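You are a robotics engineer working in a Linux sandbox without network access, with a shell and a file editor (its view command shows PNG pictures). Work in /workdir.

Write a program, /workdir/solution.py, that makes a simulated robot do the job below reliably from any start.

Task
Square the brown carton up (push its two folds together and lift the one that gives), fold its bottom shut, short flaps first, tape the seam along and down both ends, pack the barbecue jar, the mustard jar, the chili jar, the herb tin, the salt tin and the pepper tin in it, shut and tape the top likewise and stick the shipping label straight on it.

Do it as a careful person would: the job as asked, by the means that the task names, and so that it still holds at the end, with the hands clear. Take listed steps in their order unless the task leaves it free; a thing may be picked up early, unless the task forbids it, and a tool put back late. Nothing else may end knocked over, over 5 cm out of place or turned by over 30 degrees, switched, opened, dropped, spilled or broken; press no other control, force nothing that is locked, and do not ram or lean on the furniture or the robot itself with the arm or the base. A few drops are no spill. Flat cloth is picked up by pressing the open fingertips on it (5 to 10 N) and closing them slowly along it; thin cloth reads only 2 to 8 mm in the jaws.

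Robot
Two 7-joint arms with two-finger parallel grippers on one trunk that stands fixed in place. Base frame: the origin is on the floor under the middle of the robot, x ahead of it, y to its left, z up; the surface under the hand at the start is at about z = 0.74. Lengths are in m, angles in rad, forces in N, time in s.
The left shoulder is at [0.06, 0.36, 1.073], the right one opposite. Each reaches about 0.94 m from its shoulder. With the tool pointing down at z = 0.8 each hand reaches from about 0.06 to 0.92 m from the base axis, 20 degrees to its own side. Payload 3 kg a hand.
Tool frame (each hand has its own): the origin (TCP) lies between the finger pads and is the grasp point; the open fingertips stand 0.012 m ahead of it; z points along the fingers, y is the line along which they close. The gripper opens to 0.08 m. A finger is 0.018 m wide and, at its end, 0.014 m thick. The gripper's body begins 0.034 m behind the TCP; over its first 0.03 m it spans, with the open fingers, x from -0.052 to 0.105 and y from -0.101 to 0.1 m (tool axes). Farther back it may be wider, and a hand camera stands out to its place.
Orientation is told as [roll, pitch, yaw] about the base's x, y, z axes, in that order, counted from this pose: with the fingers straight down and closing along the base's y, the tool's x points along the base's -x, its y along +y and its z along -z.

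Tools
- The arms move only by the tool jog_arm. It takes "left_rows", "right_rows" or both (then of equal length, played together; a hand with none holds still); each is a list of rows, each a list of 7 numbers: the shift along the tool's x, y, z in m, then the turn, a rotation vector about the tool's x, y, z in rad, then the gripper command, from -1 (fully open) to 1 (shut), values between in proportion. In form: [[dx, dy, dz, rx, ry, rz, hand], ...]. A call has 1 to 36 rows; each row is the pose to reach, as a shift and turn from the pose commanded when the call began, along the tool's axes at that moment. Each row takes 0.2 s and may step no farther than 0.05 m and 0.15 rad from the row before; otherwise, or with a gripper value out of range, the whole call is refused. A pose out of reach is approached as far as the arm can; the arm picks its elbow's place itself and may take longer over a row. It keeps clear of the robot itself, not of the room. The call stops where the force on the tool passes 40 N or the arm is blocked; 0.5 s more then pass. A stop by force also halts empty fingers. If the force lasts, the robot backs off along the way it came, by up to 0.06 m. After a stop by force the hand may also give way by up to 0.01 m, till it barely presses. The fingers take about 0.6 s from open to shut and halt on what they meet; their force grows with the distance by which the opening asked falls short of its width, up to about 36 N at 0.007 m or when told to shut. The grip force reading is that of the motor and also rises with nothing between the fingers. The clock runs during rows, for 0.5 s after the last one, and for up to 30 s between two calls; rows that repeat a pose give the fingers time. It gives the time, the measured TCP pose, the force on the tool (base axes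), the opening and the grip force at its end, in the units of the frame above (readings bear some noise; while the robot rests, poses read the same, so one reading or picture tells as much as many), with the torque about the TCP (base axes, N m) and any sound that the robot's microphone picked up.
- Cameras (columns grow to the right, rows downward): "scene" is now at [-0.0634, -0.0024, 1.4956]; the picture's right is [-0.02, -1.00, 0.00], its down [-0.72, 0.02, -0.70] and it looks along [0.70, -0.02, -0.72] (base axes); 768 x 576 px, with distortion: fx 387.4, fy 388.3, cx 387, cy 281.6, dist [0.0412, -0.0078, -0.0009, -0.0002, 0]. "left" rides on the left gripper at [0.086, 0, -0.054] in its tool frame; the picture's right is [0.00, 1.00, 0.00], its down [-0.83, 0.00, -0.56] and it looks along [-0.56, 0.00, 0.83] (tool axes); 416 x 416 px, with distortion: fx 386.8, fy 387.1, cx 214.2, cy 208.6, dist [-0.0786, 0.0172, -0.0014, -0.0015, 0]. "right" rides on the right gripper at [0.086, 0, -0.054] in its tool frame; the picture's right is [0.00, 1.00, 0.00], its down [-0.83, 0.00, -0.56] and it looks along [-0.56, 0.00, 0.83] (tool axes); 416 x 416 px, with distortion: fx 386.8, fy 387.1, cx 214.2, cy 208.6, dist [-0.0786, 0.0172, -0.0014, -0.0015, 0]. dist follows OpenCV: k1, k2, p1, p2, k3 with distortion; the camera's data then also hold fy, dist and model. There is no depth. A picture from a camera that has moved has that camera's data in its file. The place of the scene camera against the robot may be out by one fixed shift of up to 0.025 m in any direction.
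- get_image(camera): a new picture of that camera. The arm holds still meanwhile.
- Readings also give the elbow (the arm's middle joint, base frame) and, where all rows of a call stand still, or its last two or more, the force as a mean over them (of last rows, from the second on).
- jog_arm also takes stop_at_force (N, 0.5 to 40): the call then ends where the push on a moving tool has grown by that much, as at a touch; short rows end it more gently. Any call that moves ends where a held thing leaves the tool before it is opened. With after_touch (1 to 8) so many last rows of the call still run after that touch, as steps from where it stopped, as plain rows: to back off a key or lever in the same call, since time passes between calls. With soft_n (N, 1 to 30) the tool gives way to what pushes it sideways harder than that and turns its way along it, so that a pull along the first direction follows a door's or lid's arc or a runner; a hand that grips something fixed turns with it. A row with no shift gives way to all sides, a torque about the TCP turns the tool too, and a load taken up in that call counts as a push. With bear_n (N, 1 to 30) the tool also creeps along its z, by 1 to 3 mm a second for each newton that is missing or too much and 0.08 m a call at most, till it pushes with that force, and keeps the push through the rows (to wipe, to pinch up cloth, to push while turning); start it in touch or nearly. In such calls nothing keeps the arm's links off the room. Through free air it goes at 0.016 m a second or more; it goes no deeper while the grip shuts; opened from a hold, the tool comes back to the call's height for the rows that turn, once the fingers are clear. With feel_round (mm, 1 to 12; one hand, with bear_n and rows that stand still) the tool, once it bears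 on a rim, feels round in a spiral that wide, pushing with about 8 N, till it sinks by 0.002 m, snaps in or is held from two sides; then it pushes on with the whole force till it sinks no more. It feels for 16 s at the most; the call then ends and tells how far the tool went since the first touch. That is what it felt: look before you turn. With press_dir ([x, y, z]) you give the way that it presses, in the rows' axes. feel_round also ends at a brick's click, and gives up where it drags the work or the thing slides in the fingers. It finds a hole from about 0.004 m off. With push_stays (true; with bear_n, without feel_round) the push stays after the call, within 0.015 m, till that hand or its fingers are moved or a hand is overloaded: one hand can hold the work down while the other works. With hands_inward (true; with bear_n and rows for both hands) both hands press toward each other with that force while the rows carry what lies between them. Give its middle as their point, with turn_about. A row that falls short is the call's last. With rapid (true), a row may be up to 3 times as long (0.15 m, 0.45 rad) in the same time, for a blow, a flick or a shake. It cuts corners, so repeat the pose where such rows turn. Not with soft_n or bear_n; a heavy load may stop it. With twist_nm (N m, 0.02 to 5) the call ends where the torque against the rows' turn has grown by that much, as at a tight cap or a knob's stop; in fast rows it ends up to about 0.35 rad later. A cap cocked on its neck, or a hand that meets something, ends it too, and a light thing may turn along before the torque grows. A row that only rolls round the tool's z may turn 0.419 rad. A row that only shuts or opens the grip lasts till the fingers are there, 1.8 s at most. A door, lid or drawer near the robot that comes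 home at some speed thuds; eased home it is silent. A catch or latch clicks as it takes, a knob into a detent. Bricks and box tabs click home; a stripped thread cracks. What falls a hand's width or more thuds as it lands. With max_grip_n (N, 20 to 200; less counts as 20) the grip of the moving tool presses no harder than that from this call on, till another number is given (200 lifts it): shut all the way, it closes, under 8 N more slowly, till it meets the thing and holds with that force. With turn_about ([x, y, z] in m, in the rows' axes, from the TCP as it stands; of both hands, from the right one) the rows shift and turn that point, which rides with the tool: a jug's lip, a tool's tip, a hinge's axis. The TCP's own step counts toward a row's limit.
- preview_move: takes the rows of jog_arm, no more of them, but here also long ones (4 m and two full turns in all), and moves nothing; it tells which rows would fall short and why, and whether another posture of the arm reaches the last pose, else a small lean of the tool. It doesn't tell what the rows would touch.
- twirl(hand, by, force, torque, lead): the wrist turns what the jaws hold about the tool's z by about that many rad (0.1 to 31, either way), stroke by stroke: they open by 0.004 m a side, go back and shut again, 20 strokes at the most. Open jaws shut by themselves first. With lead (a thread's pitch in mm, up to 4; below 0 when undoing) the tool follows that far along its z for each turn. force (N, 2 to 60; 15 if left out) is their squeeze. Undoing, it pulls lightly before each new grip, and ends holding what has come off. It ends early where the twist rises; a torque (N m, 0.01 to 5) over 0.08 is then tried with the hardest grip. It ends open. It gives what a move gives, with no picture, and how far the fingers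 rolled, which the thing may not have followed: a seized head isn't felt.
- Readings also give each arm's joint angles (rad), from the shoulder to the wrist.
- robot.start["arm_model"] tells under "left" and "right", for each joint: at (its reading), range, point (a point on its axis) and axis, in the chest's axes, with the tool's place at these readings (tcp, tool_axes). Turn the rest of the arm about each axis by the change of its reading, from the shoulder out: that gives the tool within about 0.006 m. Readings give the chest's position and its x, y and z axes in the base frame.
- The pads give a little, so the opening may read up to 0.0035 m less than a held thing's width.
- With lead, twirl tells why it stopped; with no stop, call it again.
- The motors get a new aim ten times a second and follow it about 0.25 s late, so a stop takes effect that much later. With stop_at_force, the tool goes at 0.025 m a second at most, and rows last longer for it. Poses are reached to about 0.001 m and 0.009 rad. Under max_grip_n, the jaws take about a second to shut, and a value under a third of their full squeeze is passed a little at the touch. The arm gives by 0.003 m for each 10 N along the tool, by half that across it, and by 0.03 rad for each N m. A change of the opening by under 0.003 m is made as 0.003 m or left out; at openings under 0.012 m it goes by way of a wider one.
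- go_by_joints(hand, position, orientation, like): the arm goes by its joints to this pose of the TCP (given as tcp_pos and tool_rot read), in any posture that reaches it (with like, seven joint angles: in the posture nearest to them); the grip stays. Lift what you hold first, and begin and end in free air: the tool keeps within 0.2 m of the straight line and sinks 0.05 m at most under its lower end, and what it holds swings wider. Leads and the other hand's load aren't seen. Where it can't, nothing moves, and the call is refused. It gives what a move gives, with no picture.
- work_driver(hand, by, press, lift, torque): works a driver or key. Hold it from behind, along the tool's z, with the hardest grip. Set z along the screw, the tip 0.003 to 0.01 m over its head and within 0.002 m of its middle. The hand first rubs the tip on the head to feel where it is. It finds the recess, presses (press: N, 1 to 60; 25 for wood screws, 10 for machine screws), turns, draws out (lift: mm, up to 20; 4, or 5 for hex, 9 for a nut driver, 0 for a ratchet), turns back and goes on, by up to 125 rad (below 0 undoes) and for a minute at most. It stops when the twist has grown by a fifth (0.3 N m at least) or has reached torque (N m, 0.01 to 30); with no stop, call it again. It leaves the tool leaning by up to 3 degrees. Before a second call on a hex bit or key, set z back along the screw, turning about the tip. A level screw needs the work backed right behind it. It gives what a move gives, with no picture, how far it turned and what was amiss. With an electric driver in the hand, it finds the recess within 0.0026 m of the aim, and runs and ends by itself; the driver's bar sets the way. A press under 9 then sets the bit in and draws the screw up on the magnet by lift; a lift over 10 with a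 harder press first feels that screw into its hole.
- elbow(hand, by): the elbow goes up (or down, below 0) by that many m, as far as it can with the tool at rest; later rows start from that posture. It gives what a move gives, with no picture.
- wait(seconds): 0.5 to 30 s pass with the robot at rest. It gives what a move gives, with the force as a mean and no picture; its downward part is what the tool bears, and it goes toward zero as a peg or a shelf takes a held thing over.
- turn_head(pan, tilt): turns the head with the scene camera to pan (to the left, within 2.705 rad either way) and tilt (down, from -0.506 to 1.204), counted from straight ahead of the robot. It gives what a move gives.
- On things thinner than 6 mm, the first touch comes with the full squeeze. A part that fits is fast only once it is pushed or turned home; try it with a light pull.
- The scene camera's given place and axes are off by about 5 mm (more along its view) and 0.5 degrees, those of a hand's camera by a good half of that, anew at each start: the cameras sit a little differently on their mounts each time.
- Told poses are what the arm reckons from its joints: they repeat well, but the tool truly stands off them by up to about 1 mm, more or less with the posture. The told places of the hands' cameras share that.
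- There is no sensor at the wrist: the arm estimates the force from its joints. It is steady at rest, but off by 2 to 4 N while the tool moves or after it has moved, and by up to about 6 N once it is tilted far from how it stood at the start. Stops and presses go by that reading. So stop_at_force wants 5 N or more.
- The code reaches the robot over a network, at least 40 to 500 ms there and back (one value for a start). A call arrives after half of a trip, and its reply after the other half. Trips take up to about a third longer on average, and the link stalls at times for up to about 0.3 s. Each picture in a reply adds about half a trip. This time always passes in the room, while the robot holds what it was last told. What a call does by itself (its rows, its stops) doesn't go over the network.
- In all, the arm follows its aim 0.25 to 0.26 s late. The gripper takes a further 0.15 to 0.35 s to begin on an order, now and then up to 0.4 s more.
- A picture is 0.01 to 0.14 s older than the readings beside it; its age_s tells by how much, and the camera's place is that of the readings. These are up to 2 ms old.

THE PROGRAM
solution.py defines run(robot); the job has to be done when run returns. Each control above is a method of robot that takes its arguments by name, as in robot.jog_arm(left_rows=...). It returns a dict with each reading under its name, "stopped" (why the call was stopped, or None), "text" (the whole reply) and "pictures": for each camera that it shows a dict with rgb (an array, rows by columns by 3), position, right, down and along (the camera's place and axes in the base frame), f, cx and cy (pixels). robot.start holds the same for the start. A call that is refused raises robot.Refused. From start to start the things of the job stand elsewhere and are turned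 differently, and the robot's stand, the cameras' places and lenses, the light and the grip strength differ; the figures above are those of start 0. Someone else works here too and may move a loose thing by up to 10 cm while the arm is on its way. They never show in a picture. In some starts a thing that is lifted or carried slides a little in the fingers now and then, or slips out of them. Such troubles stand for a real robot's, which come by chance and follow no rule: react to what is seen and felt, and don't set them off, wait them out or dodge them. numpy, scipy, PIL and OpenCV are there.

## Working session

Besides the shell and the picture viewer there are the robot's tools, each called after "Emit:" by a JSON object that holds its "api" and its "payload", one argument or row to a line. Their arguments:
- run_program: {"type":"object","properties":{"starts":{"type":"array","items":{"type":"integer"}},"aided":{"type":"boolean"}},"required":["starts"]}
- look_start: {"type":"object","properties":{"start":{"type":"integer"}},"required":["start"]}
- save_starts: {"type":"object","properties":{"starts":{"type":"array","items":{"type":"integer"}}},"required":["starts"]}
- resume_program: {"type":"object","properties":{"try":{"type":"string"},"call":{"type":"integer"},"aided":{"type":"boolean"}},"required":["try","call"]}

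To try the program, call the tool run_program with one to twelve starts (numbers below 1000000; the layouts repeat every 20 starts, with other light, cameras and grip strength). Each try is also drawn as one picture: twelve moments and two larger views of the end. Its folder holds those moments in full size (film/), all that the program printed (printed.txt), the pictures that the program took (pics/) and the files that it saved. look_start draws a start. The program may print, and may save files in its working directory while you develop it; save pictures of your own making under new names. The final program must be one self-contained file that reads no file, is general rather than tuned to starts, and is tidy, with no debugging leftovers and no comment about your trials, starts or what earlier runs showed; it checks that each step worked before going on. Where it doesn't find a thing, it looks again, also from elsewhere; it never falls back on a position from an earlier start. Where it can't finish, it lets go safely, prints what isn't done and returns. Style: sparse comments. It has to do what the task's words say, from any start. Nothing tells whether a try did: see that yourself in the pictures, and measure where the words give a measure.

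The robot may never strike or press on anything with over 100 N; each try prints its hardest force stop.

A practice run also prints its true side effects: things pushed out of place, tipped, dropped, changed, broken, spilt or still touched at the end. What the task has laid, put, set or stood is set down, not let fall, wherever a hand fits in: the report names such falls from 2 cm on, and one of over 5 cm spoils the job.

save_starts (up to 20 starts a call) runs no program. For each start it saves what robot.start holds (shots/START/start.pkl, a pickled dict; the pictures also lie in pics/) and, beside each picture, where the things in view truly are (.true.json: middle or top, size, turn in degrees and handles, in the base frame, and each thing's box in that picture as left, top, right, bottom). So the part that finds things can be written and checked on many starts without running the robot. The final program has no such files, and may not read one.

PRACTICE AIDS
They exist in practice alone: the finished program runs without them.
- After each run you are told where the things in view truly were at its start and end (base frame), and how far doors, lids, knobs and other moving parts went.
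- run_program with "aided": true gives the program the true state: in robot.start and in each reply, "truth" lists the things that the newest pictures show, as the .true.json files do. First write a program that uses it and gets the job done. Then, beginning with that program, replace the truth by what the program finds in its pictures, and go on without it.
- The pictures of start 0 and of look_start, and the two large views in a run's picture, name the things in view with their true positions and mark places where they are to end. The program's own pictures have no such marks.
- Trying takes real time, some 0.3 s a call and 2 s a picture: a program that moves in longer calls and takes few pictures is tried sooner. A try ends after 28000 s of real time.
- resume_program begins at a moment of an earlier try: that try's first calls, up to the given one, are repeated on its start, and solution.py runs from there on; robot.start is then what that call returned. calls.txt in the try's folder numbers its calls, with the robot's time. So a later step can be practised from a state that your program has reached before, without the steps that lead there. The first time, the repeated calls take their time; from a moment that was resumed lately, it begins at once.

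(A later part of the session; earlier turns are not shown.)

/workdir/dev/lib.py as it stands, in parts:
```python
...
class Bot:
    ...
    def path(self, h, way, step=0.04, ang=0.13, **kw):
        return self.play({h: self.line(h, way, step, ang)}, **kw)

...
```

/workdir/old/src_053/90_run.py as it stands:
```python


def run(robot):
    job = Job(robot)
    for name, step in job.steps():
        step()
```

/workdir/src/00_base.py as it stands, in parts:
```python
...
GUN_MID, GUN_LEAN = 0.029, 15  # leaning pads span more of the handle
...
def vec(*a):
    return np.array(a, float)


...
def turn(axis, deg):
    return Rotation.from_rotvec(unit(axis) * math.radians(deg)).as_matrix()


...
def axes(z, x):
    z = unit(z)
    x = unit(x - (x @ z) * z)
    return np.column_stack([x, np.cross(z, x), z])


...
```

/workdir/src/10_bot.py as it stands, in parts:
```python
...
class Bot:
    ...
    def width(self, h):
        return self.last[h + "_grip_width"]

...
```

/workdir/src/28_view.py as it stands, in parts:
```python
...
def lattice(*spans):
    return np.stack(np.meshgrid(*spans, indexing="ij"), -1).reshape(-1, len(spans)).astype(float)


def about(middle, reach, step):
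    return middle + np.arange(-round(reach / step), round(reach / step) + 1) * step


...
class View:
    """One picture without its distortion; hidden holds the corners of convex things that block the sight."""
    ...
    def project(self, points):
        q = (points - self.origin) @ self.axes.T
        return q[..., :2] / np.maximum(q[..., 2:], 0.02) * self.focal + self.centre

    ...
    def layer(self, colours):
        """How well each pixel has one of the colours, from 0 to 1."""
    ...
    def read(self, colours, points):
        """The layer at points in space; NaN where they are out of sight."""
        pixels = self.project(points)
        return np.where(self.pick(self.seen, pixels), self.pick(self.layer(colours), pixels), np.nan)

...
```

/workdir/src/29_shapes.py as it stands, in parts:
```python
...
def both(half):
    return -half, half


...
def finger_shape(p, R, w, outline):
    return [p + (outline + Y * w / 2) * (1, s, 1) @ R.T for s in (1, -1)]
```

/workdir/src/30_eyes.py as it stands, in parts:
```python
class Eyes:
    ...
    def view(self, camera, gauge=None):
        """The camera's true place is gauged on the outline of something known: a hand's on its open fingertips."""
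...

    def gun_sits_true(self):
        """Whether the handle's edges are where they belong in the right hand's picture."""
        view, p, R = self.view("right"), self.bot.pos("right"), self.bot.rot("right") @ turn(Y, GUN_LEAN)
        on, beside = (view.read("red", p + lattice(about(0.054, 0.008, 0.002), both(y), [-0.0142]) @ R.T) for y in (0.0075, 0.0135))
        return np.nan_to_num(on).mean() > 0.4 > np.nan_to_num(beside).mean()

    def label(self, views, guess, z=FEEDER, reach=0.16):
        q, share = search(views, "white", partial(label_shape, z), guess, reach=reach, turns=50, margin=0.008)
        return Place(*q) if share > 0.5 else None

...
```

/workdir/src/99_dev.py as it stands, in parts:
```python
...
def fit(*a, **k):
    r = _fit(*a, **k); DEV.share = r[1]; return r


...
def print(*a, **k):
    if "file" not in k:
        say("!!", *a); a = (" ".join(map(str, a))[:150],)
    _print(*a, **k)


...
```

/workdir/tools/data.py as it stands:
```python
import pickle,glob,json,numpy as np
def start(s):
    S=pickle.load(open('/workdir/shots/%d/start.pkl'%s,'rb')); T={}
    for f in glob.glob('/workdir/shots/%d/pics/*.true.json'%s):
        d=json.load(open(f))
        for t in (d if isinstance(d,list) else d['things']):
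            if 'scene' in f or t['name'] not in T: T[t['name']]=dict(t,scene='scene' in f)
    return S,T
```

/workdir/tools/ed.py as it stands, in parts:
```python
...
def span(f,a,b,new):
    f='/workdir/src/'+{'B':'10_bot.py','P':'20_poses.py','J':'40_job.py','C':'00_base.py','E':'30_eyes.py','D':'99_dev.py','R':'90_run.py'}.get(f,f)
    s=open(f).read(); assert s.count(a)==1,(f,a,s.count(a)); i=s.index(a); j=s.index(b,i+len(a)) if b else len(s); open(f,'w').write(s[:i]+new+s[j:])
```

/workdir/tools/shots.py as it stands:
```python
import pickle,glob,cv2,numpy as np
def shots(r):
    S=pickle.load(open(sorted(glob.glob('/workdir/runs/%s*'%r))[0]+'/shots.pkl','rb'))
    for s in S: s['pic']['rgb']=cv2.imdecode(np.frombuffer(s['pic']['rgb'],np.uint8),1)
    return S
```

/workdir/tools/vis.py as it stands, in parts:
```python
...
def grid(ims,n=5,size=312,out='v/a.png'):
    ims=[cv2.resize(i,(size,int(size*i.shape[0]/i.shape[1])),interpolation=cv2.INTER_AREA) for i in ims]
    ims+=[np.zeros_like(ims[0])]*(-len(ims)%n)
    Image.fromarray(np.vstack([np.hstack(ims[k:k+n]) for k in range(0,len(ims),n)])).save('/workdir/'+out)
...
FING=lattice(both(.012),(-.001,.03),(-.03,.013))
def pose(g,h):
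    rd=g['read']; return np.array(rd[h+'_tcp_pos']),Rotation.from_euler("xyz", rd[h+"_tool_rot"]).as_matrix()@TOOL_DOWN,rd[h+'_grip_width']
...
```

```bash
cd /workdir && sed -n 331,665p src/40_job.py; cat src/90_run.py
```

```text
        flat = self.flat

        def sweep(degrees, press):
            bot.play({"right": [squaring(flat, deg, press)[1] for deg in degrees]})

        left, right = squaring(flat, 2, firm=0.7)
        outside = moved(left, flat.side * 0.022), moved(right, -flat.side * 0.022)
        bot.travel(*(raised(pose, 0.16) for pose in outside))
        bot.go(*(raised(pose, 0.02) for pose in outside))
        bot.go(*outside, step=0.01)
        bot.go(left, right, step=0.003)
        squeeze = (bot.force("left") - bot.force("right")) @ flat.side / 2
        if squeeze < 12:
            raise Trouble("the hands didn't meet the carton's folds")
        firm = min(0.7 + (32 - squeeze) / 40, 1.2)
        rising = [squaring(flat, deg, firm=firm) for deg in np.r_[2, 2, 2, 3.5:14:1.5, 16:107:3]]
        bot.play(dict(zip(HANDS, zip(*rising))))
        bot.go(right=squaring(flat, 107, 0.005)[1], step=0.002)
        p = bot.p["left"]
        bot.go([p + flat.side * 0.03 + Z * 0.02, p + flat.side * 0.07 + Z * 0.1,
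                (p + flat.side * 0.22 + Z * 0.24, down(-45))])
        sweep(np.r_[110:134:3], 0.005)
        bot.wait(28)  # the creases need time to take the bend
        sweep(np.r_[131:99:-3], 0.001)
        sweep(np.r_[98:87:-3], -0.004)
        p = bot.p["right"]
        bot.go(right=[p - flat.side * 0.05 + Z * 0.03, p - flat.side * 0.08 + Z * 0.1], step=0.015)
        self.box = Place(*flat.at(0, FOLD - 0.11 - HALF_L)[:2], flat.heading)
        self.find_tube()

    def carry(self, keys, tilt, w, step=0.02):
        """Both hands' pinch through keys of (x, y, z, heading, half the gap, roll)."""
        rows = [pinching(k[:3], -Place(0, 0, k[3]).side, k[4], k[5], tilt, w)
                for k in blend(keys, (step, step, step, 3, 0.004, 6))]
        self.bot.play(dict(zip(HANDS, zip(*rows))))

    def turn_over(self, start, end, headings, half, rolls, height, w):
        """Pinches the carton at start, rolls it at that height and sets it down with the pinch at end."""
        bot, tilt = self.bot, 12
        wide, tight = half + 0.022, half - 0.007

        def key(p, k, gap, z=None):
            return (*p[:2], p[2] if z is None else z, headings[k], gap, rolls[k])

        beside = pinching(start, -Place(0, 0, headings[0]).side, wide, rolls[0], tilt, w)
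        bot.travel(*(raised(pose, 0.2) for pose in beside))
        bot.elbows_up()
        bot.go(*beside)
        self.carry([key(start, 0, wide), key(start, 0, tight)], tilt, w)
        self.carry([key(start, 0, tight), key(start, 0, tight, start[2] + 0.02), key(start, 0, tight, TABLE + height),
                    key(end, 1, tight, TABLE + height)], tilt, w, 0.012)
        bot.elbows_up()
        self.carry([key(end, 1, tight, TABLE + height), key(end, 1, tight, end[2] + 0.012)], tilt, w, 0.012)
        self.carry([key(end, 1, tight, end[2] + 0.012), key(end, 1, tight, end[2] - 0.002)], tilt, w, 0.003)
        self.carry([key(end, 1, tight, end[2] - 0.002), key(end, 1, wide)], tilt, w)
        bot.shift(Z * 0.2, Z * 0.2)

    def stand_up(self):
        site, height = self.site, 0.135
        if not self.box.top:
            self.find_tube()
            tube, ahead = self.box, height - HALF_W - CARD
            self.turn_over(tube.at(z=height), vec(site.x + ahead, site.y, TABLE + FLAP + CARD / 2 + WALL / 2),
                           (tube.heading, 0), HALF_L + CARD, (55, -35), 0.21, 0.05)
            self.box = Place(site.x, site.y, 90, UPTURNED, STANDING)
        self.find_box()

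    def line_up(self):
        """By the two short flaps."""
        bot, site = self.bot, self.site

        def hold(box, w, up=0.0):
            return [(box.at(s * (HALF_L + CARD / 2), 0, 0.061 + up), axes(-Z, s * box.side), w) for s in (1, -1)]

        self.find_box()
        path = [Place(*k, UPTURNED, STANDING) for k in blend([self.box.key(), site.key()], (0.015, 0.015, 5))]
        bot.travel(*hold(self.box, 0.04, 0.08))
        bot.go(*hold(self.box, 0.04), step=0.02)
        bot.grip(SHUT, SHUT)
        bot.play(dict(zip(HANDS, zip(*(hold(box, SHUT) for box in path)))))
        bot.grip(0.03, 0.03)
        self.box = path[-1]
        self.find_box()
        if self.box.gap(site) > 0.02 or abs(self.box.heading - site.heading) > 6:
            raise Trouble("the carton didn't come along")

    def flip(self):
        site, height = self.site, 0.104
        if self.box.top == UPTURNED:
            self.find_box()
            box = self.box
            self.turn_over(box.at(z=height - box.top), site.at(z=UPTURNED - height), (box.heading, site.heading),
                           HALF_W + CARD, (180, 0), 0.2, 0.07)
            self.box = Place(*site.key(), UPRIGHT, STANDING)
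        self.find_box()

    # Flaps

    def flare(self, kind):
        bot = self.bot
        keys = [(12, 0.068, 12), (-60, 0.068, 0), (-108 if kind == "long" else -118, 0.06, 0)]
        arcs = [flap_arc(hinge, keys, inside=True) for hinge in hinges(self.box, kind)]
        bot.travel(*(raised(arc[0], 0.05) for arc in arcs))
        bot.go(*(arc[:1] + arc + arc[-1:] * 8 for arc in arcs), step=0.02)
        bot.go(*(raised(arc[-1], 0.12)[0] + n * 0.025 for arc, (_, n) in zip(arcs, hinges(self.box, kind))))

    def fold_short(self, deep):
        bot, pair = self.bot, hinges(self.box, "short")
        arcs = [flap_arc(hinge, [(min(rest, 0) - 3, 0.066, 0), (10, 0.066, 5), (55, 0.062, 10), (deep, 0.052, 15)])
                for hinge, rest in zip(pair, self.box.flaps[2:])]
        n = min(map(len, arcs))
        arcs = [[arc[k] for k in np.linspace(0, len(arc) - 1, n).round().astype(int)] for arc in arcs]
        outside = [moved(arc[0], -inward * 0.014) for arc, (_, inward) in zip(arcs, pair)]
        bot.travel(*(raised(pose, 0.05) for pose in outside))
        bot.go(*outside, step=0.02)
        bot.go(*arcs, step=0.02)
        bot.wait(20)
        bot.go(*(flap_arc(hinge, [(deep, 0.052, 15), (45, 0.062, 10)]) for hinge in pair))

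    def fold_long(self):
        """The left hand keeps the short flaps down until the right long flap lies on them."""
        bot, box = self.bot, self.box
        pair = hinges(box, "long")
        end = (90, 0.056, 42)
        arcs = [flap_arc(hinge, [(rest - 2, 0.064, 20), (0, 0.064, 30), (40, 0.056, 42), end])
                for hinge, rest in zip(pair, box.flaps[:2])]
        outside = [moved(arc[0], -inward * 0.025) for arc, (_, inward) in zip(arcs, pair)]
        holder = fingers(box.at(0, 0.045, -0.009), -box.side, 10, OPEN)
        bot.travel(raised(holder, 0.1), raised(outside[1], 0.07))
        bot.go(raised(holder, 0.06), outside[1], step=0.025)
        bot.go(holder, step=0.01)
        bot.go(right=arcs[1], step=0.015)
        bot.go([moved(holder, Z * 0.075 + box.side * 0.015), raised(outside[0], 0.08), outside[0]])
        bot.go(arcs[0], step=0.015)
        bot.wait(25)
        bot.go(*(flap_arc(hinge, [end, (20, 0.058, 42)]) for hinge in pair))

    def expect(self, state, what):
        self.find_box(state)
        if np.any(abs(self.box.flaps - state) > (18, 18, 28, 28)):
            raise Trouble("the flaps aren't " + what)

    def shut(self, deep):
        self.find_box()
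        if min(self.box.flaps[:2]) < 26:
            if max(self.box.flaps[:2]) > -42:
                self.flare("long")
                self.expect((*FLARED[:2], *self.box.flaps[2:]), "out of the way")
            if min(self.box.flaps[2:]) < 36:
                self.fold_short(deep)
                self.expect(TUCKED, "tucked in")
            self.fold_long()
            self.expect(FOLDED, "folded")

    def open_top(self):
        self.find_box()
        if max(self.box.flaps[:2]) > -42:
            self.flare("long")
            self.expect((*FLARED[:2], *self.box.flaps[2:]), "open")
        self.flare("short")
        self.expect(OPENED, "open")

    # Tape

    def grip_gun(self, height, lean):
        bot = self.bot
        bot.go(right=(*on_gun(self.gun, 0.074, lean), 0.06))
        bot.go(right=self.gun.at(z=height), stop_at_force=15)
        bot.grip(right=SHUT)
        if not 0.014 < bot.width("right") < 0.028:
            raise Trouble("missed the tape gun")
        self.gun_home = self.gun_home or self.gun

    def slide_gun(self, to):
        """Moves the gun over the table by the top of its handle, where the hand passes over the label feeder."""
        bot, height = self.bot, FEEDER - 0.03
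        self.grip_gun(height, 0)
        bot.go(right=on_gun(to, height, 0), step=0.008, angle=0.06)
        bot.grip(right=0.06)
        self.gun = to

    def feeder_overlap(self, gun):
        s, l = gun.local(self.label.world(lattice(about(0.026, 0.06, 0.01), about(0, 0.06, 0.01), [0])))
        return max(0.0, 0.11 + l[abs(s) < 0.045].max(initial=-1.0))

    def take_gun(self):
        self.find_label()
        self.find_gun()
        aside = self.feeder_overlap(self.gun)
        if aside:
            self.slide_gun(Place(*self.gun.at(0, aside)[:2], self.gun.heading))
            self.find_gun()
        self.grip_gun(GUN_MID, GUN_LEAN)
        self.bot.go(right=self.gun.at(z=self.box.top + 0.13), step=0.03)

    def return_gun(self):
        bot, home = self.bot, self.gun_home
        gun = self.gun = Place(*home.at(0, self.feeder_overlap(home))[:2], home.heading)
        bot.travel(right=on_gun(gun, self.box.top + 0.1))
        bot.go(right=gun.at(z=GUN_MID + 0.018))
        bot.go(right=gun.at(z=GUN_MID - 0.002), step=0.003, stop_at_force=8, may_stop=True)
        bot.grip(right=0.06)
        bot.go(right=gun.at(z=0.074))
        if gun.gap(home) > 0.015:
            self.slide_gun(home)

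    def tidy_gun(self):
        def astray():
            self.find_gun()
            return self.gun.gap(self.gun_home) > 0.025 or abs(self.gun.heading - self.gun_home.heading) > 12

        if self.gun_home and astray():
            self.take_gun()
            self.return_gun()
            if astray():
                raise Trouble("it isn't in its place")
        self.gun_home = None

    def press_seam(self):
        """Two fingers bring both long flaps down, closing with their arc so that they don't shove the box."""
        bot, box = self.bot, self.box
        rest = min(*box.flaps[:2], 80)
        r = float(np.clip((HALF_W + CARD * cos(rest) - 0.038) / sin(rest), 0.055, 0.072))
        arc = [(box.at(-0.07, 0, TIP + r * cos(deg) + CARD * (sin(deg) - 1)), axes(-Z, -box.d),
                2 * (HALF_W - r * sin(deg) + CARD * cos(deg))) for deg in np.linspace(rest, 93, 16)]
        bot.travel(raised(arc[0], 0.06))
        bot.go(raised(arc[0], 0.012), step=0.02)
        bot.go(arc[0], step=0.005)
        bot.play({"left": [(p, R, w) for (p, R, _), (_, _, w) in zip(arc, arc[1:] + arc[-1:])]})
        bot.bear("left", 16, stays=True)

    def hold_box(self):
        """Beside the seam, out of the gun's way."""
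        bot, box = self.bot, self.box
        pose = fingers(box.at(0, 0.06, 0.005), -box.side, 35, 0.075)
        bot.go([bot.p["left"] + Z * 0.03, moved(pose, Z * 0.06 + box.side * 0.05), raised(pose, 0.008)])
        bot.go(pose, step=0.004)
        bot.bear("left", 20, stays=True)

    def is_taped(self):
        """Along the seam and down both ends."""
        self.find_box()
        bot, box = self.bot, self.box
        if min(box.flaps) < 80:
            return False
        bot.travel(*((box.at(s * 0.2, 0, 0.13), axes(-Z, s * box.d)) for s in (1, -1)))
        parts = lattice(about(0.055, 0.055, 0.005), both(0.008), [0]), lattice([HALF_L + CARD], both(0.008), about(-0.026, 0.016, 0.004))
        return all(self.eyes.taped(view, box, part * (s, 1, 1)) > 0.85 for view, s in zip(self.eyes.look(*HANDS), (1, -1)) for part in parts)

    def tape(self):
        bot = self.bot
        if self.is_taped():
            return
        self.stand_beside(self.box)
        self.press_seam()
        self.find_box(CLOSED, "right")
        self.take_gun()
        strip = TapeRun(bot, self.box)
        strip.approach()
        if not self.eyes.gun_sits_true():
            raise Trouble("the tape gun has turned in the fingers")
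        strip.start()
        self.hold_box()
        strip.along()
        strip.finish()
        bot.shift(left=Z * 0.1 + self.box.side * 0.05)
        self.return_gun()
        if not self.is_taped():
            raise Trouble("the tape doesn't cover the seam and both ends")

    # Label

    def take_label(self):
        bot = self.bot
        self.find_label()
        label = self.label
        edge = label_pose(label.at(0.007 - LABEL_L / 2, 0, FEEDER + 0.011), label.heading, 42, 0.04)
        bot.travel(right=moved(edge, Z * 0.08 - label.d * 0.04))
        bot.go(right=[moved(edge, -label.d * 0.04)] * 2 + [edge], step=0.015)
        bot.go(right=[(None, None, w) for w in (0.03, 0.02, 0.01, SHUT, SHUT)])
        bot.go(right=[edge[0] + Z * z - label.d * back for z, back in ((0.02, 0.005), (0.06, 0.01), (0.2, 0.02))], step=0.01)
        view = self.eyes.view("right")
        if np.mean(view.read("dark", label.world(lattice(about(0.02, 0.03, 0.005), both(0.02), [FEEDER]))) < 0.3) > 0.6:
            raise Trouble("it stayed on the feeder")
        self.has_label = True

    def lay_label(self):
        """Its far end first; the left hand pins that while the right one slides off the near end."""
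        bot = self.bot
        self.find_box(hand="left")
        box = self.box
        far = box.at(LABEL_L / 2 + 0.008, -0.04)

        def laying(up, pitch, r=0.112):
            return label_pose(far + r * (Z * sin(up) - box.d * cos(up)) - Z * 0.001, box.heading, pitch, SHUT)

        pin = fingers(far - box.d * 0.02 + Z * 0.003, -box.d, 15)
        bot.repose("right", *raised(laying(66, 56), 0.08)[:2], -0.3)
        bot.travel(moved(pin, Z * 0.1 + box.d * 0.08 + box.side * 0.05))
        bot.go(right=raised(laying(66, 56), 0.02))
        bot.go(right=[laying(66, 56), laying(45, 56), laying(25, 56, 0.109)], step=0.008)
        bot.go(raised(pin, 0.015))
        bot.go(pin, step=0.005)
        bot.bear("left", 10, stays=True)
        bot.grip(right=0.012)
        self.has_label = False
        bot.shift(right=-box.d * 0.025, step=0.003)
        bot.shift(right=Z * 0.1 - box.d * 0.03 - box.side * 0.1)
        bot.travel(right=(vec(0.35, -0.45, 1.1), down()))
        bot.go(raised(pin, 0.015))

    def label_on_box(self):
        self.find_box()
        box = self.box
        label = self.eyes.label(self.eyes.look(*HANDS), Place(*box.at(0, -0.04)[:2], box.heading), UPRIGHT, 0.06)
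        return label if label and np.all(np.abs(box.local(label.xy)) < (HALF_L, HALF_W)) else None

    def press_label(self, label):
        dabs = []
        for s in about(0, 0.045, 0.015)[::-1]:
            pose = fingers(label.at(s, 0, UPRIGHT), -label.d, 0, 0.025)
            dabs += [raised(pose, 0.012), raised(pose, -0.003), raised(pose, -0.003), raised(pose, 0.012)]
        self.bot.travel(raised(dabs[0], 0.08), (vec(0.35, -0.45, 1.1), down()))
        self.bot.go(raised(dabs[0], 0.01))
        self.bot.go(dabs, step=0.008)

    def stick_label(self):
        if not self.has_label and not self.label_on_box():
            self.take_label()
        if self.has_label:
            self.lay_label()
        self.press_label(Place(*self.box.at(0, -0.04)[:2], self.box.heading))
        label = self.label_on_box()
        if not label or abs(label.heading - self.box.heading) > 6:
            raise Trouble("it doesn't lie straight on the carton")


def run(robot):
    job = Job(robot)
    steps = job.steps()
    for k, (name, step) in enumerate(steps):
        if not job.attempt(name, step):
            print("Not done: " + ", ".join(name for name, _ in steps[k:]))
            return
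```

```bash
cd /workdir && cat src/99_dev.py; cat tools/vis.py; cat tools/ed.py; cat tools/L.sh tools/G.sh; cat build.py; cat dev/gun_watch.py; ls; ls tries 2>/dev/null | tail -20
```

```text
# ---- practice overlay ----
import pickle, traceback, types, copy
DEV = types.SimpleNamespace(calls=0, truth={}, log=[], shots=[], step="", f=None, scores=[], share=0)
np.set_printoptions(precision=3, suppress=True, linewidth=220)


def say(*a):
    DEV.f.write(" ".join(map(str, a)) + "\n"); DEV.f.flush()


_call = Bot.call
def call(self, name, **kw):
    DEV.calls += 1
    rep = _call(self, name, **kw)
    if name == "get_image":
        for t in rep.get("truth") or []:
            DEV.truth[t["name"]] = dict(t, call=DEV.calls)
        pic = {k: v for k, v in rep["pictures"][kw["camera"]].items()}
        DEV.shots.append(dict(step=DEV.step, call=DEV.calls, cam=kw["camera"], pic=pic, truth=rep.get("truth"),
                              read={k: v for k, v in self.last.items() if k.startswith(("left_", "right_"))}))
        return rep
    fr = [f for f in traceback.extract_stack() if f.filename == __file__ or "solution" in f.filename]
    where = ">".join("%s:%d" % (f.name, f.lineno) for f in fr if f.name in Job.__dict__)[-40:]
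    line = "%4d %6.1f %-40s" % (DEV.calls, self.last["clock"], where)
    for h in HANDS:
        if h + "_rows" in kw or kw.get("hand") == h or name == "wait":
            line += " | %s %s F%s w%.4f q%s" % (h[0], self.pos(h), np.round(self.force(h)).astype(int), self.width(h), np.round(self.joints(h), 1))
    extra = [l for l in rep["text"].splitlines() if not l.startswith(("left_", "right_", "clock", "chest", "head", "stops so far")) and "joints allow" not in l]
    say(line.replace("  ", " "), *(" >> " + e[:170] for e in extra))
    return rep
Bot.call = call


def tr(name):
    return DEV.truth.get(name)


def true_flaps():
    return " ".join("%s=%g" % ("".join(w[0] for w in n.split()[2:]), t["now"]) for n, t in sorted(DEV.truth.items()) if "now" in t and DEV.calls - t["call"] < 2 and abs(t["now"]) > 1.5 and abs(t["now"] - 90) > 1.5)


def true_place(kind, guess, args):
    fresh = lambda n: tr(n) if tr(n) and DEV.calls - tr(n)["call"] < 2 else None
    t = fresh({"gun": "red tape gun", "label": "shipping label", "leaflet": "leaflet", "item": guess}.get(kind, "brown carton inside")) if kind != "table" else None
    if not t:
        return None
    if kind == "flat":
        h = t["yaw"] + 90; return Place(*Place(*t["top"][:2], h).at(0.045, -0.085)[:2], h)
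    if kind == "tube":
        h = t["yaw"] + 90; return Place(*Place(*t["top"][:2], h).at(0.045)[:2], h)
    if kind == "box":
        return Place(*t["top"][:2], (t["yaw"] - guess.heading + 90) % 180 - 90 + guess.heading)
    if kind == "gun":
        return Place(*Place(*t["handles"][0][:2], t["yaw"]).at(0.0585)[:2], t["yaw"])
    if kind == "leaflet":
        return Place(*Place(*t["centre"][:2], t["yaw"] + 90).at(-0.075)[:2], t["yaw"] + 90)
    return Place(*t["centre"][:2], t["yaw"] + 90 if kind == "label" else 0)


_search, _locate, _fit = search, locate, fit
def search(*a, **k):
    r = _search(*a, **k); DEV.scores.append("S%.2f" % r[1]); return r
def locate(*a, **k):
    r = _locate(*a, **k); DEV.scores.append("L%.2f" % r[1]); return r
def fit(*a, **k):
    r = _fit(*a, **k); DEV.share = r[1]; return r


def watch(kind):
    plain = getattr(Eyes, kind)
    def finder(self, views, guess, *a, **k):
        DEV.scores = []
        f = plain(self, views, guess, *a, **k)
        t = true_place(kind, guess, a)
        if DEV.shots:
            for s in DEV.shots[-len(views):]:
                s.update(what=kind, guess=guess if isinstance(guess, str) else (guess.key(), guess.top, guess.flaps), shifts=copy.deepcopy(self.shifts), white=dict(self.white))
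        err = "" if not (f and t) else "err %d mm %.1f deg" % (f.gap(t) * 1000, (f.heading - t.heading + 90) % 180 - 90)
        bad = f and t and f.gap(t) > (0.005 if views[0].on_hand and kind != "tube" else 0.02)
        if f or kind != "item" or (t and len(a[0]) > 3000):
            say("   see", kind, guess if kind == "item" else "", np.array(f.key()) if f else "NONE", *DEV.scores[-2:], "%.2f" % DEV.share, err, "BAD" if bad else "",
                *((np.round(f.flaps), "|", true_flaps()) if f and kind == "box" else ()))
        return f
    setattr(Eyes, kind, finder)
for kind in ("table", "flat", "tube", "box", "gun", "label", "leaflet", "item"):
    watch(kind)

_taped = Eyes.taped
def taped(self, views, box, points):
    r = _taped(self, views, box, points); say("   see taped %.2f" % r); DEV.shots[-1]["what"] = DEV.shots[-2]["what"] = "tails"; return r
Eyes.taped = taped

_print = print
def print(*a, **k):
    if "file" not in k:
        say("!!", *a); a = (" ".join(map(str, a))[:150],)
    _print(*a, **k)


def freeze(job):
    def plain(o):
        return {k: (("Place", v.x, v.y, v.heading, v.top, v.flaps) if isinstance(v, Place) else v) for k, v in vars(o).items() if k not in ("bot", "eyes", "robot", "arm", "last")}
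    return pickle.dumps(dict(job=plain(job), eyes=plain(job.eyes), bot=plain(job.bot), arm={h: vars(a) for h, a in job.bot.arm.items()}, truth=DEV.truth, calls=DEV.calls))


def thaw(job, blob):
    d = pickle.loads(blob)
    for o, n in ((job, "job"), (job.eyes, "eyes"), (job.bot, "bot")):
        for k, v in d[n].items():
            setattr(o, k, Place(*v[1:]) if isinstance(v, tuple) and len(v) == 6 and v[0] == "Place" else v)
    for h in HANDS:
        vars(job.bot.arm[h]).update(d["arm"][h])
    DEV.truth, DEV.calls = d["truth"], d["calls"]


def run(robot):
    DEV.f = open("log.txt", "w")
    if RESUME:
        robot.start.setdefault("arm_model", pickle.loads(RESUME)["model"])
        for k in ("chest position", "chest axes"):
            robot.start.setdefault(k, pickle.loads(RESUME)[k])
    job = Job(robot)
    states, first = {}, 0
    keep = {"model": robot.start["arm_model"], **{k: robot.start[k] for k in ("chest position", "chest axes")}}
    if RESUME:
        d = pickle.loads(RESUME); first = d["index"]; thaw(job, d["state"])
    try:
        for i, (name, step) in enumerate(job.steps()):
            if i < first:
                continue
            states[i] = dict(index=i, state=freeze(job), calls=DEV.calls, **keep)
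            if i > LAST:
                break
            DEV.step = name; say("=== %d %s (after call %d)" % (i, name, DEV.calls))
            if not job.attempt(name, step):
                raise Trouble("gave up")
        print("END", DEV.step)
    except Exception as e:
        say(traceback.format_exc()); print("FAILED in", DEV.step, repr(e)[:200])
        try:
            for c in ("scene", "left", "right"):
                job.bot.call("get_image", camera=c)
            say("   ", true_flaps())
        except Exception:
            pass
    pickle.dump(states, open("states.pkl", "wb"))
    for s in DEV.shots:
        s["pic"]["rgb"] = cv2.imencode(".png", np.asarray(s["pic"]["rgb"], np.uint8))[1].tobytes()
    pickle.dump(DEV.shots, open("shots.pkl", "wb"))
"""offline helpers: the program's namespace and true models"""
import sys,glob,pickle; sys.path.insert(0,'/workdir/tools')
from shots import *
from data import start
from PIL import Image
exec(''.join(open(f).read() for f in sorted(glob.glob('/workdir/src/[0-9]*.py')) if 'dev' not in f and '90_' not in f))
np.set_printoptions(precision=3,suppress=True,linewidth=200)
def T(s): return {t['name']:t for t in s['truth'] or []}
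def grid(ims,n=5,size=312,out='v/a.png'):
    ims=[cv2.resize(i,(size,int(size*i.shape[0]/i.shape[1])),interpolation=cv2.INTER_AREA) for i in ims]
    ims+=[np.zeros_like(ims[0])]*(-len(ims)%n)
    Image.fromarray(np.vstack([np.hstack(ims[k:k+n]) for k in range(0,len(ims),n)])).save('/workdir/'+out)
from functools import partial
FING=lattice(both(.012),(-.001,.03),(-.03,.013))
def pose(g,h):
    rd=g['read']; return np.array(rd[h+'_tcp_pos']),Rotation.from_euler("xyz", rd[h+"_tool_rot"]).as_matrix()@TOOL_DOWN,rd[h+'_grip_width']
def calib(S):
    W={};SH={h:[] for h in HANDS}
    for g in S:
        h=g['cam']; W.setdefault(h,whiteness(g['pic']['rgb']))
        if h!='scene' and pose(g,h)[2]>0.074:
            v=View(g['pic'],W[h],np.zeros(3)); parts=finger_shape(*pose(g,h),PAD_OUTLINE)
            q,sh=fit([v],'dark',lambda *t:[p-np.array(t)@v.axes for p in parts],(0,0,0),(.004,.004,.006)); SH[h].append([*q,sh])
    return W,{h:np.array(a) for h,a in SH.items()}
def draw(v,P,col='card, tape'):
    im=(np.clip(v.rgb*200,0,255)).astype(np.uint8); im[...,2]=np.maximum(im[...,2]*.6,v.layer(col)*160); im[v.seen==0]//=2
    mix,n=v.outline(P)
    for p in mix@v.project(np.vstack(P)): cv2.circle(im,tuple(int(a) for a in p.round()),1,(0,255,0),-1)
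    return im
RUNS=['053_start0','053_start4','053_start6','053_start9','047_start11']
def groups(r):
    S=shots(r); W,SH=calib(S); C={h:np.median(a[a[:,3]>=np.median(a[:,3]),:3],0) for h,a in SH.items()}; k=0
    while k<len(S):
        s=S[k]; grp=[s]
        if k+1<len(S) and S[k+1].get('what')==s.get('what') and S[k+1]['call']==s['call']+1: grp.append(S[k+1])
        k+=len(grp); t={}
        for g in grp: t.update(T(g))
        if s['cam']=='scene' or 'what' not in s: continue
        yield s,t,[View(g['pic'],W[g['cam']],C[g['cam']],finger_shape(*pose(g,g['cam']),FING)) for g in grp]
def sub(f,a,b):
    f='/workdir/src/'+{'B':'10_bot.py','P':'20_poses.py','J':'40_job.py','C':'00_base.py','E':'30_eyes.py','D':'99_dev.py','R':'90_run.py'}.get(f,f)
    s=open(f).read(); assert s.count(a)==1,(f,a,s.count(a)); open(f,'w').write(s.replace(a,b))
def span(f,a,b,new):
    f='/workdir/src/'+{'B':'10_bot.py','P':'20_poses.py','J':'40_job.py','C':'00_base.py','E':'30_eyes.py','D':'99_dev.py','R':'90_run.py'}.get(f,f)
    s=open(f).read(); assert s.count(a)==1,(f,a,s.count(a)); i=s.index(a); j=s.index(b,i+len(a)) if b else len(s); open(f,'w').write(s[:i]+new+s[j:])
#!/bin/bash
# L.sh RUN PATTERN [before] [after] [width]: log lines round the first match
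f=$(ls -d /workdir/runs/$1*/ | head -1)log.txt
n=$(grep -n -- "$2" $f | sed -n "${6:-1}p" | cut -d: -f1); a=$((n-${3:-0})); [ $a -lt 1 ] && a=1
sed -n "$a,$((n+${4:-10}))p" $f | sed 's/  */ /g; s/\[ /[/g; s/ \]/]/g; s/\([ \[-]\)0\./\1./g; s/[^ ]*>\([a-z_]*:[0-9]*\) /\1 /; s/the force on the tool changed by as much as was asked.*/TOUCH/' | cut -c1-${5:-200}
#!/bin/bash
grep -E "$2" $(ls -d /workdir/runs/$1*/ | head -1)log.txt | sed 's/  */ /g; s/\[ /[/g; s/ \]/]/g; s/\([ \[-]\)0\./\1./g; s/ [0-9.]* [^ ]*>\([a-z_]*:[0-9]*\) / \1 /; s/q\[[^]]*\]//g' | cut -c1-${3:-130}
#!/usr/bin/env python3
"""build.py [final] [-t] [-r RUN:STEP] [-l LAST] [-x extra.py]"""
import argparse,glob,pickle,py_compile
ap=argparse.ArgumentParser(); ap.add_argument('final',nargs='?'); ap.add_argument('-t',action='store_true'); ap.add_argument('-r'); ap.add_argument('-l',type=int,default=99); ap.add_argument('-x')
a=ap.parse_args()
src=''.join(open(f).read() for f in sorted(glob.glob('/workdir/src/[0-9]*.py')) if 'dev' not in f)
if not a.final:
    blob=None
    if a.r:
        r,i=a.r.split(':'); d=sorted(glob.glob('/workdir/runs/%s*'%r))[0]
        st=pickle.load(open(d+'/states.pkl','rb'))[int(i)]; blob=pickle.dumps(st); print('resume',d.split('/')[-1],'call',st['calls'])
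    src+='\n\nTRUE_EYES=%r\nLAST=%d\nRESUME=%r\n'%(a.t,a.l,blob)+open('/workdir/src/99_dev.py').read()
    if a.x: src+=open(a.x).read()
open('/workdir/solution.py','w').write(src); py_compile.compile('/workdir/solution.py',doraise=True)

def gun_now(bot,tag,box=None):
    bot.call("get_image",camera="right"); t=tr("red tape gun")
    R,p=bot.rot("right")@turn(Y,GUN_LEAN),bot.pos("right")
    c,hd=(R.T@(np.array(a)-p) for a in (t["centre"],t["handles"][0]))
    v=c-hd
    s="   GUN %s handle%s droop %.1f pry %.1f w %.4f Tq%s"%(tag,np.round(hd*1000),np.degrees(np.arcsin(v[2]/norm(v))),np.degrees(np.arctan2(v[1],-v[0]))-10.3,bot.width("right"),np.round(R.T@np.array(bot.last["right_torque"]),2))
    say(s)
_roll=TapeRun.roll
def roll(self,*keys):
    _roll(self,*keys); gun_now(self.bot,str(np.round(np.array(keys[-1])*(1000,1000,1,1,1))))
TapeRun.roll=roll
_tg=Job.take_gun
def tg(self):
    _tg(self); gun_now(self.bot,"lifted")
Job.take_gun=tg
def attempt(self,name,step):
    step(); return True
Job.attempt=attempt
__pycache__
build.py
dev
mk.sh
old
pics
runs
shots
solution.py
src
start0
tools
v
```

```bash
cd /workdir && cat > /tmp/t3.py <<'E'
import sys; sys.path.insert(0,'/workdir/tools')
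from vis import *
ims=[]
for r in ('062','063'):
    S=shots(r); prev=[g for g in S if 'shifts' in g][-1]
    for s in S:
        if s['cam']!='right' or not 0.018<s['read']['right_grip_width']<0.03: continue
        p,R,w=pose(s,'right'); shifts=prev['shifts']['right']; best=sorted(shifts)[len(shifts)//2:]
        v=View(s['pic'],prev['white']['right'],np.median(best,axis=0)[1:],finger_shape(p,R,w,FING))
        R2=R@turn(Y,GUN_LEAN)
        im=np.clip(v.rgb*200,0,255).astype(np.uint8)
        im2=np.dstack([v.layer('red')*255,v.seen*100,v.seen*0]).astype(np.uint8)
        for x in np.arange(0.01,0.09,0.01):
            for y in (-0.0104,0.0104):
                q=v.project(p+R2@vec(x,y,-0.0142)); cv2.circle(im,tuple(int(a) for a in q),2,(0,255,0),-1); cv2.circle(im2,tuple(int(a) for a in q),2,(0,255,255),-1)
            print(round(x,2),q.round(),((p+R2@vec(x,0,-0.0142)-v.origin)@v.axes.T).round(3),end=' | ')
        print()
        ims+=[np.asarray(s['pic']['rgb']),im,im2]
grid(ims[:12],6,260)
E
python3 /tmp/t3.py | cut -c1-420
```

```text
0.01 [254. 427.] [-0.002  0.045  0.079] | 0.02 [258. 415.] [-0.002  0.038  0.072] | 0.03 [264. 400.] [-0.002  0.032  0.064] | 0.04 [270. 381.] [-0.002  0.025  0.056] | 0.05 [279. 356.] [-0.002  0.019  0.049] | 0.06 [291. 323.] [-0.002  0.012  0.041] | 0.07 [308. 273.] [-0.002  0.006  0.034] | 0.08 [336. 196.] [-0.002 -0.001  0.026] | 
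0.01 [259. 436.] [-0.001  0.046  0.078] | 0.02 [264. 424.] [-0.001  0.039  0.071] | 0.03 [270. 410.] [-0.001  0.033  0.063] | 0.04 [277. 392.] [-0.001  0.026  0.055] | 0.05 [287. 368.] [-0.001  0.02   0.048] | 0.06 [301. 335.] [-0.001  0.013  0.04 ] | 0.07 [321. 287.] [-0.001  0.007  0.033] | 0.08 [354. 210.] [-0.001  0.     0.025] | 
0.01 [259. 435.] [-0.001  0.046  0.078] | 0.02 [263. 423.] [-0.001  0.039  0.071] | 0.03 [269. 409.] [-0.001  0.033  0.063] | 0.04 [277. 391.] [-0.001  0.026  0.055] | 0.05 [287. 367.] [-0.001  0.02   0.048] | 0.06 [301. 334.] [-0.001  0.013  0.04 ] | 0.07 [321. 285.] [-0.001  0.006  0.033] | 0.08 [353. 207.] [-0.001 -0.     0.025] | 
0.01 [254. 427.] [-0.002  0.045  0.079] | 0.02 [259. 415.] [-0.002  0.038  0.071] | 0.03 [264. 400.] [-0.002  0.031  0.064] | 0.04 [271. 380.] [-0.002  0.025  0.056] | 0.05 [280. 355.] [-0.002  0.018  0.049] | 0.06 [292. 321.] [-0.002  0.012  0.041] | 0.07 [309. 271.] [-0.002  0.005  0.033] | 0.08 [337. 192.] [-0.002 -0.001  0.026] | 
0.01 [258. 436.] [-0.001  0.046  0.079] | 0.02 [263. 425.] [-0.001  0.04   0.071] | 0.03 [269. 411.] [-0.001  0.033  0.064] | 0.04 [277. 393.] [-0.001  0.027  0.056] | 0.05 [287. 369.] [-0.001  0.02   0.048] | 0.06 [300. 337.] [-0.001  0.014  0.041] | 0.07 [320. 291.] [-0.001  0.007  0.033] | 0.08 [351. 217.] [-0.001  0.001  0.026] | 
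0.01 [258. 436.] [-0.001  0.046  0.079] | 0.02 [263. 425.] [-0.001  0.04   0.071] | 0.03 [269. 411.] [-0.001  0.033  0.064] | 0.04 [277. 393.] [-0.001  0.027  0.056] | 0.05 [286. 370.] [-0.001  0.02   0.048] | 0.06 [300. 338.] [-0.001  0.014  0.041] | 0.07 [320. 291.] [-0.001  0.007  0.033] | 0.08 [351. 218.] [-0.001  0.001  0.026] | 
```

View /workdir/v/a.png

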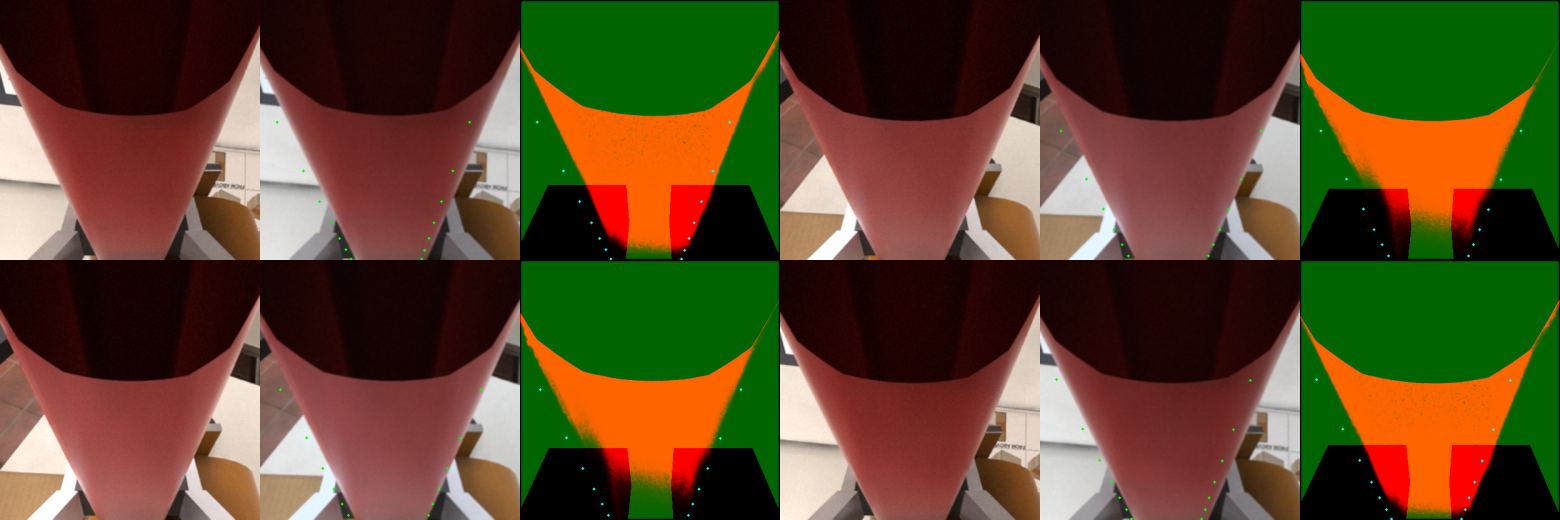

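```bash
cd /workdir && cat > /tmp/t3.py <<'E'
import sys; sys.path.insert(0,'/workdir/tools')
from vis import *
for r in ('062','063'):
    S=shots(r); prev=[g for g in S if 'shifts' in g][-1]
    for s in S:
        if s['cam']!='right' or not 0.018<s['read']['right_grip_width']<0.03: continue
        p,R,w=pose(s,'right'); shifts=prev['shifts']['right']; best=sorted(shifts)[len(shifts)//2:]
        v=View(s['pic'],prev['white']['right'],np.median(best,axis=0)[1:],finger_shape(p,R,w,FING))
        for d in (-12,-8,-4,-2,0,2,4,8):
            R2=R@turn(Y,GUN_LEAN+d)
            print(d,[round(float(np.nan_to_num(v.read("red", p + lattice(about(0.073, 0.003, 0.001), both(y), [-0.0142]) @ R2.T)).mean()),2) for y in (0.007,0.014)],end=' ')
        print()
E
python3 /tmp/t3.py; grep GUN runs/063*/log.txt | head
```

```text
-12 [0.0, 0.07] -8 [0.09, 0.79] -4 [0.91, 0.08] -2 [0.97, 0.0] 0 [0.99, 0.0] 2 [0.36, 0.0] 4 [0.0, 0.0] 8 [0.0, 0.0] 
-12 [0.0, 0.0] -8 [0.14, 0.83] -4 [0.93, 0.0] -2 [1.0, 0.0] 0 [0.86, 0.0] 2 [0.32, 0.0] 4 [0.0, 0.0] 8 [0.0, 0.0] 
-12 [0.0, 0.0] -8 [0.14, 0.78] -4 [0.93, 0.0] -2 [1.0, 0.0] 0 [0.85, 0.0] 2 [0.32, 0.0] 4 [0.0, 0.0] 8 [0.0, 0.0] 
-12 [0.0, 0.0] -8 [0.0, 0.5] -4 [0.62, 0.45] -2 [0.98, 0.0] 0 [0.99, 0.0] 2 [0.74, 0.0] 4 [0.0, 0.0] 8 [0.0, 0.0] 
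-12 [0.0, 0.0] -8 [0.0, 0.64] -4 [0.86, 0.0] -2 [1.0, 0.0] 0 [0.86, 0.0] 2 [0.27, 0.0] 4 [0.0, 0.0] 8 [0.0, 0.0] 
-12 [0.0, 0.0] -8 [0.0, 0.64] -4 [0.86, 0.0] -2 [1.0, 0.0] 0 [0.81, 0.0] 2 [0.27, 0.0] 4 [0.0, 0.0] 8 [0.0, 0.0] 
   GUN lifted handle[59. -0. -1.] droop 0.5 pry 0.5 w 0.0221 Tq[ 0.21  0.33 -0.1 ]
```

```bash
cd /workdir && cat > /tmp/t3.py <<'E'
import sys; sys.path.insert(0,'/workdir/tools')
from vis import *
for r in ('062','063'):
    S=shots(r); prev=[g for g in S if 'shifts' in g][-1]
    for s in S:
        if s['cam']!='right' or not 0.018<s['read']['right_grip_width']<0.03: continue
        p,R,w=pose(s,'right'); shifts=prev['shifts']['right']; best=sorted(shifts)[len(shifts)//2:]
        v=View(s['pic'],prev['white']['right'],np.median(best,axis=0)[1:],[])
        for d,dz in ((0,0),(5,0),(-5,0),(7,-.009),(-7,.009),(0,.005)):
            def handle(drop,droop): return [p+(lattice((0.02,0.082),both(0.0098),(-0.0142,0))@turn(Y,d+droop).T+Z*(drop+dz))@(R@turn(Y,GUN_LEAN)).T]
            q,sh=fit([v],'red',handle,(0,0),(.01,10),(48,24,12,6))
            print('%.0f/%.1f/%.2f'%((q[0]+dz)*1000,q[1]+d,sh),end='  ')
        print(round(float(v.layer('red')[250:285].mean()),2))
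E
python3 /tmp/t3.py
```

```text
2/0.4/0.25  -3/0.2/0.21  2/0.3/0.25  -8/4.4/0.18  -3/0.1/0.19  2/0.4/0.24  0.55
-0/-0.8/0.17  1/9.7/0.15  -2/-1.6/0.16  -7/5.3/0.17  2/1.1/0.10  3/1.3/0.10  0.54
0/-0.2/0.16  0/9.7/0.18  -1/-1.5/0.14  -6/5.6/0.17  2/1.1/0.16  3/1.9/0.16  0.53
2/0.2/0.27  -3/-0.0/0.19  2/0.2/0.27  -9/5.2/0.19  -3/-0.0/0.20  2/0.2/0.27  0.56
0/0.0/0.18  -2/8.7/0.18  -1/-0.6/0.18  -7/5.1/0.17  1/0.9/0.18  1/0.9/0.17  0.55
2/1.6/0.18  -2/8.7/0.18  1/0.4/0.16  -7/5.0/0.17  3/1.9/0.13  3/1.8/0.13  0.55
```

```bash
cd /workdir && cat > /tmp/e.py <<'E'
import sys; sys.path.insert(0,'/workdir/tools')
from ed import *
span('E','    def gun_sits_true(self):','    def label(','''    def gun_sits_true(self):
        """The handle runs close under the right hand's camera and then fills about half of its width."""
        red = self.view("right").layer("red")
        return 0.3 < red[round(0.6 * len(red)):round(0.68 * len(red))].mean() < 0.85

''')
E
python3 /tmp/e.py && ./build.py -r 055_start7:6 -l 7 -x dev/gun_watch.py
```

```text
resume 055_start7 call 212
```

Emit:
{"api": "resume_program", "payload": {
  "try": "063_start7",
  "call": 212,
  "aided": true
}}

```text
start 7: the program ran to its end; ended at 551 s after 96 calls; force stops 0; side effects: none; picture: runs/064_start7/film.png
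truly, at the start (base frame, m): brown carton middle [0.635, 0.035, 0.742], turned -90.0 degrees; barbecue jar middle [0.475, 0.208, 0.777], turned 119.0 degrees; brown carton inside top [0.59, 0.035, 0.828], turned -90.0 degrees; mustard jar middle [0.526, 0.408, 0.777], turned 84.0 degrees; chili jar middle [0.788, 0.212, 0.777], turned 158.0 degrees; herb tin middle [0.491, 0.33, 0.769], turned 177.0 degrees; salt tin middle [0.621, 0.337, 0.769], turned -174.0 degrees; pepper tin middle [0.824, 0.04, 0.769], turned -138.0 degrees; shipping label middle [0.71, -0.51, 0.815], turned -90.0 degrees; brown carton back bottom flap middle [0.541, -0.135, 0.752], turned to 0.0 degrees (shut 90.0, open 0.0); brown carton front bottom flap middle [0.541, 0.035, 0.742], turned to 0.0 degrees (shut 90.0, open 0.0); brown carton right bottom flap middle [0.545, -0.17, 0.745], turned to -0.0 degrees (shut 90.0, open 0.0); brown carton left bottom flap middle [0.545, 0.07, 0.749], turned to 0.0 degrees (shut 90.0, open 0.0); brown carton back wall middle [0.635, -0.135, 0.752], turned to 178.0 degrees (shut 90.0, open 0.0); brown carton left wall middle [0.635, 0.07, 0.749], turned to 2.0 degrees (shut 90.0, open 0.0)
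truly, at the end (base frame, m): brown carton middle [0.531, 0.054, 0.876], turned -159.0 degrees; barbecue jar middle [0.627, 0.439, 0.777], turned 117.0 degrees; brown carton inside top [0.563, -0.027, 0.921], turned -159.0 degrees; mustard jar middle [0.526, 0.408, 0.777], turned 84.0 degrees; chili jar middle [0.788, 0.246, 0.777], turned 160.0 degrees; herb tin middle [0.491, 0.33, 0.769], turned 177.0 degrees; salt tin middle [0.648, 0.339, 0.769], turned -174.0 degrees; pepper tin middle [0.798, 0.347, 0.769], turned -141.0 degrees; shipping label middle [0.71, -0.51, 0.815], turned -90.0 degrees; brown carton left bottom flap middle [0.636, 0.002, 0.923], turned to 90.0 degrees (shut 90.0, open 0.0); brown carton left wall middle [0.676, 0.018, 0.876], turned to 89.9 degrees (shut 90.0, open 0.0); red tape gun middle [0.639, -0.359, 0.769], turned 10.0 degrees; brown carton front bottom flap middle [0.547, 0.014, 0.927], turned to 90.3 degrees (shut 90.0, open 0.0); brown carton back bottom flap middle [0.579, -0.068, 0.927], turned to 90.2 degrees (shut 90.0, open 0.0); brown carton left top flap middle [0.676, 0.018, 0.787], turned to -0.0 degrees (shut 90.0, open 0.0); brown carton back wall middle [0.595, -0.108, 0.876], turned to 90.1 degrees (shut 90.0, open 0.0)
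truly, parts that move: brown carton back bottom flap turns from 90 (shut) to 0 (open) degrees: 0 at the start, 0 to 90.3 on the way, 90.2 at the end; brown carton front bottom flap turns from 90 (shut) to 0 (open) degrees: 0 at the start, 0 to 90.3 on the way, 90.3 at the end; brown carton right bottom flap turns from 90 (shut) to 0 (open) degrees: -0 at the start, -0 to 90 on the way, 90 at the end; brown carton left bottom flap turns from 90 (shut) to 0 (open) degrees: 0 at the start, 0 to 90 on the way, 90 at the end; brown carton back wall turns from 90 (shut) to 0 (open) degrees: 178 at the start, 90.1 to 178 on the way, 90.1 at the end; brown carton left wall turns from 90 (shut) to 0 (open) degrees: 2 at the start, 2 to 89.9 on the way, 89.9 at the end; brown carton right wall turns from 90 (shut) to 0 (open) degrees: 89 at the start, 89 to 89.9 on the way, 89.9 at the end; brown carton front top flap turns from 90 (shut) to 0 (open) degrees: -0.1 at the start, -0.1 to 1.6 on the way, 1.6 at the end
END put the tape gun back
```

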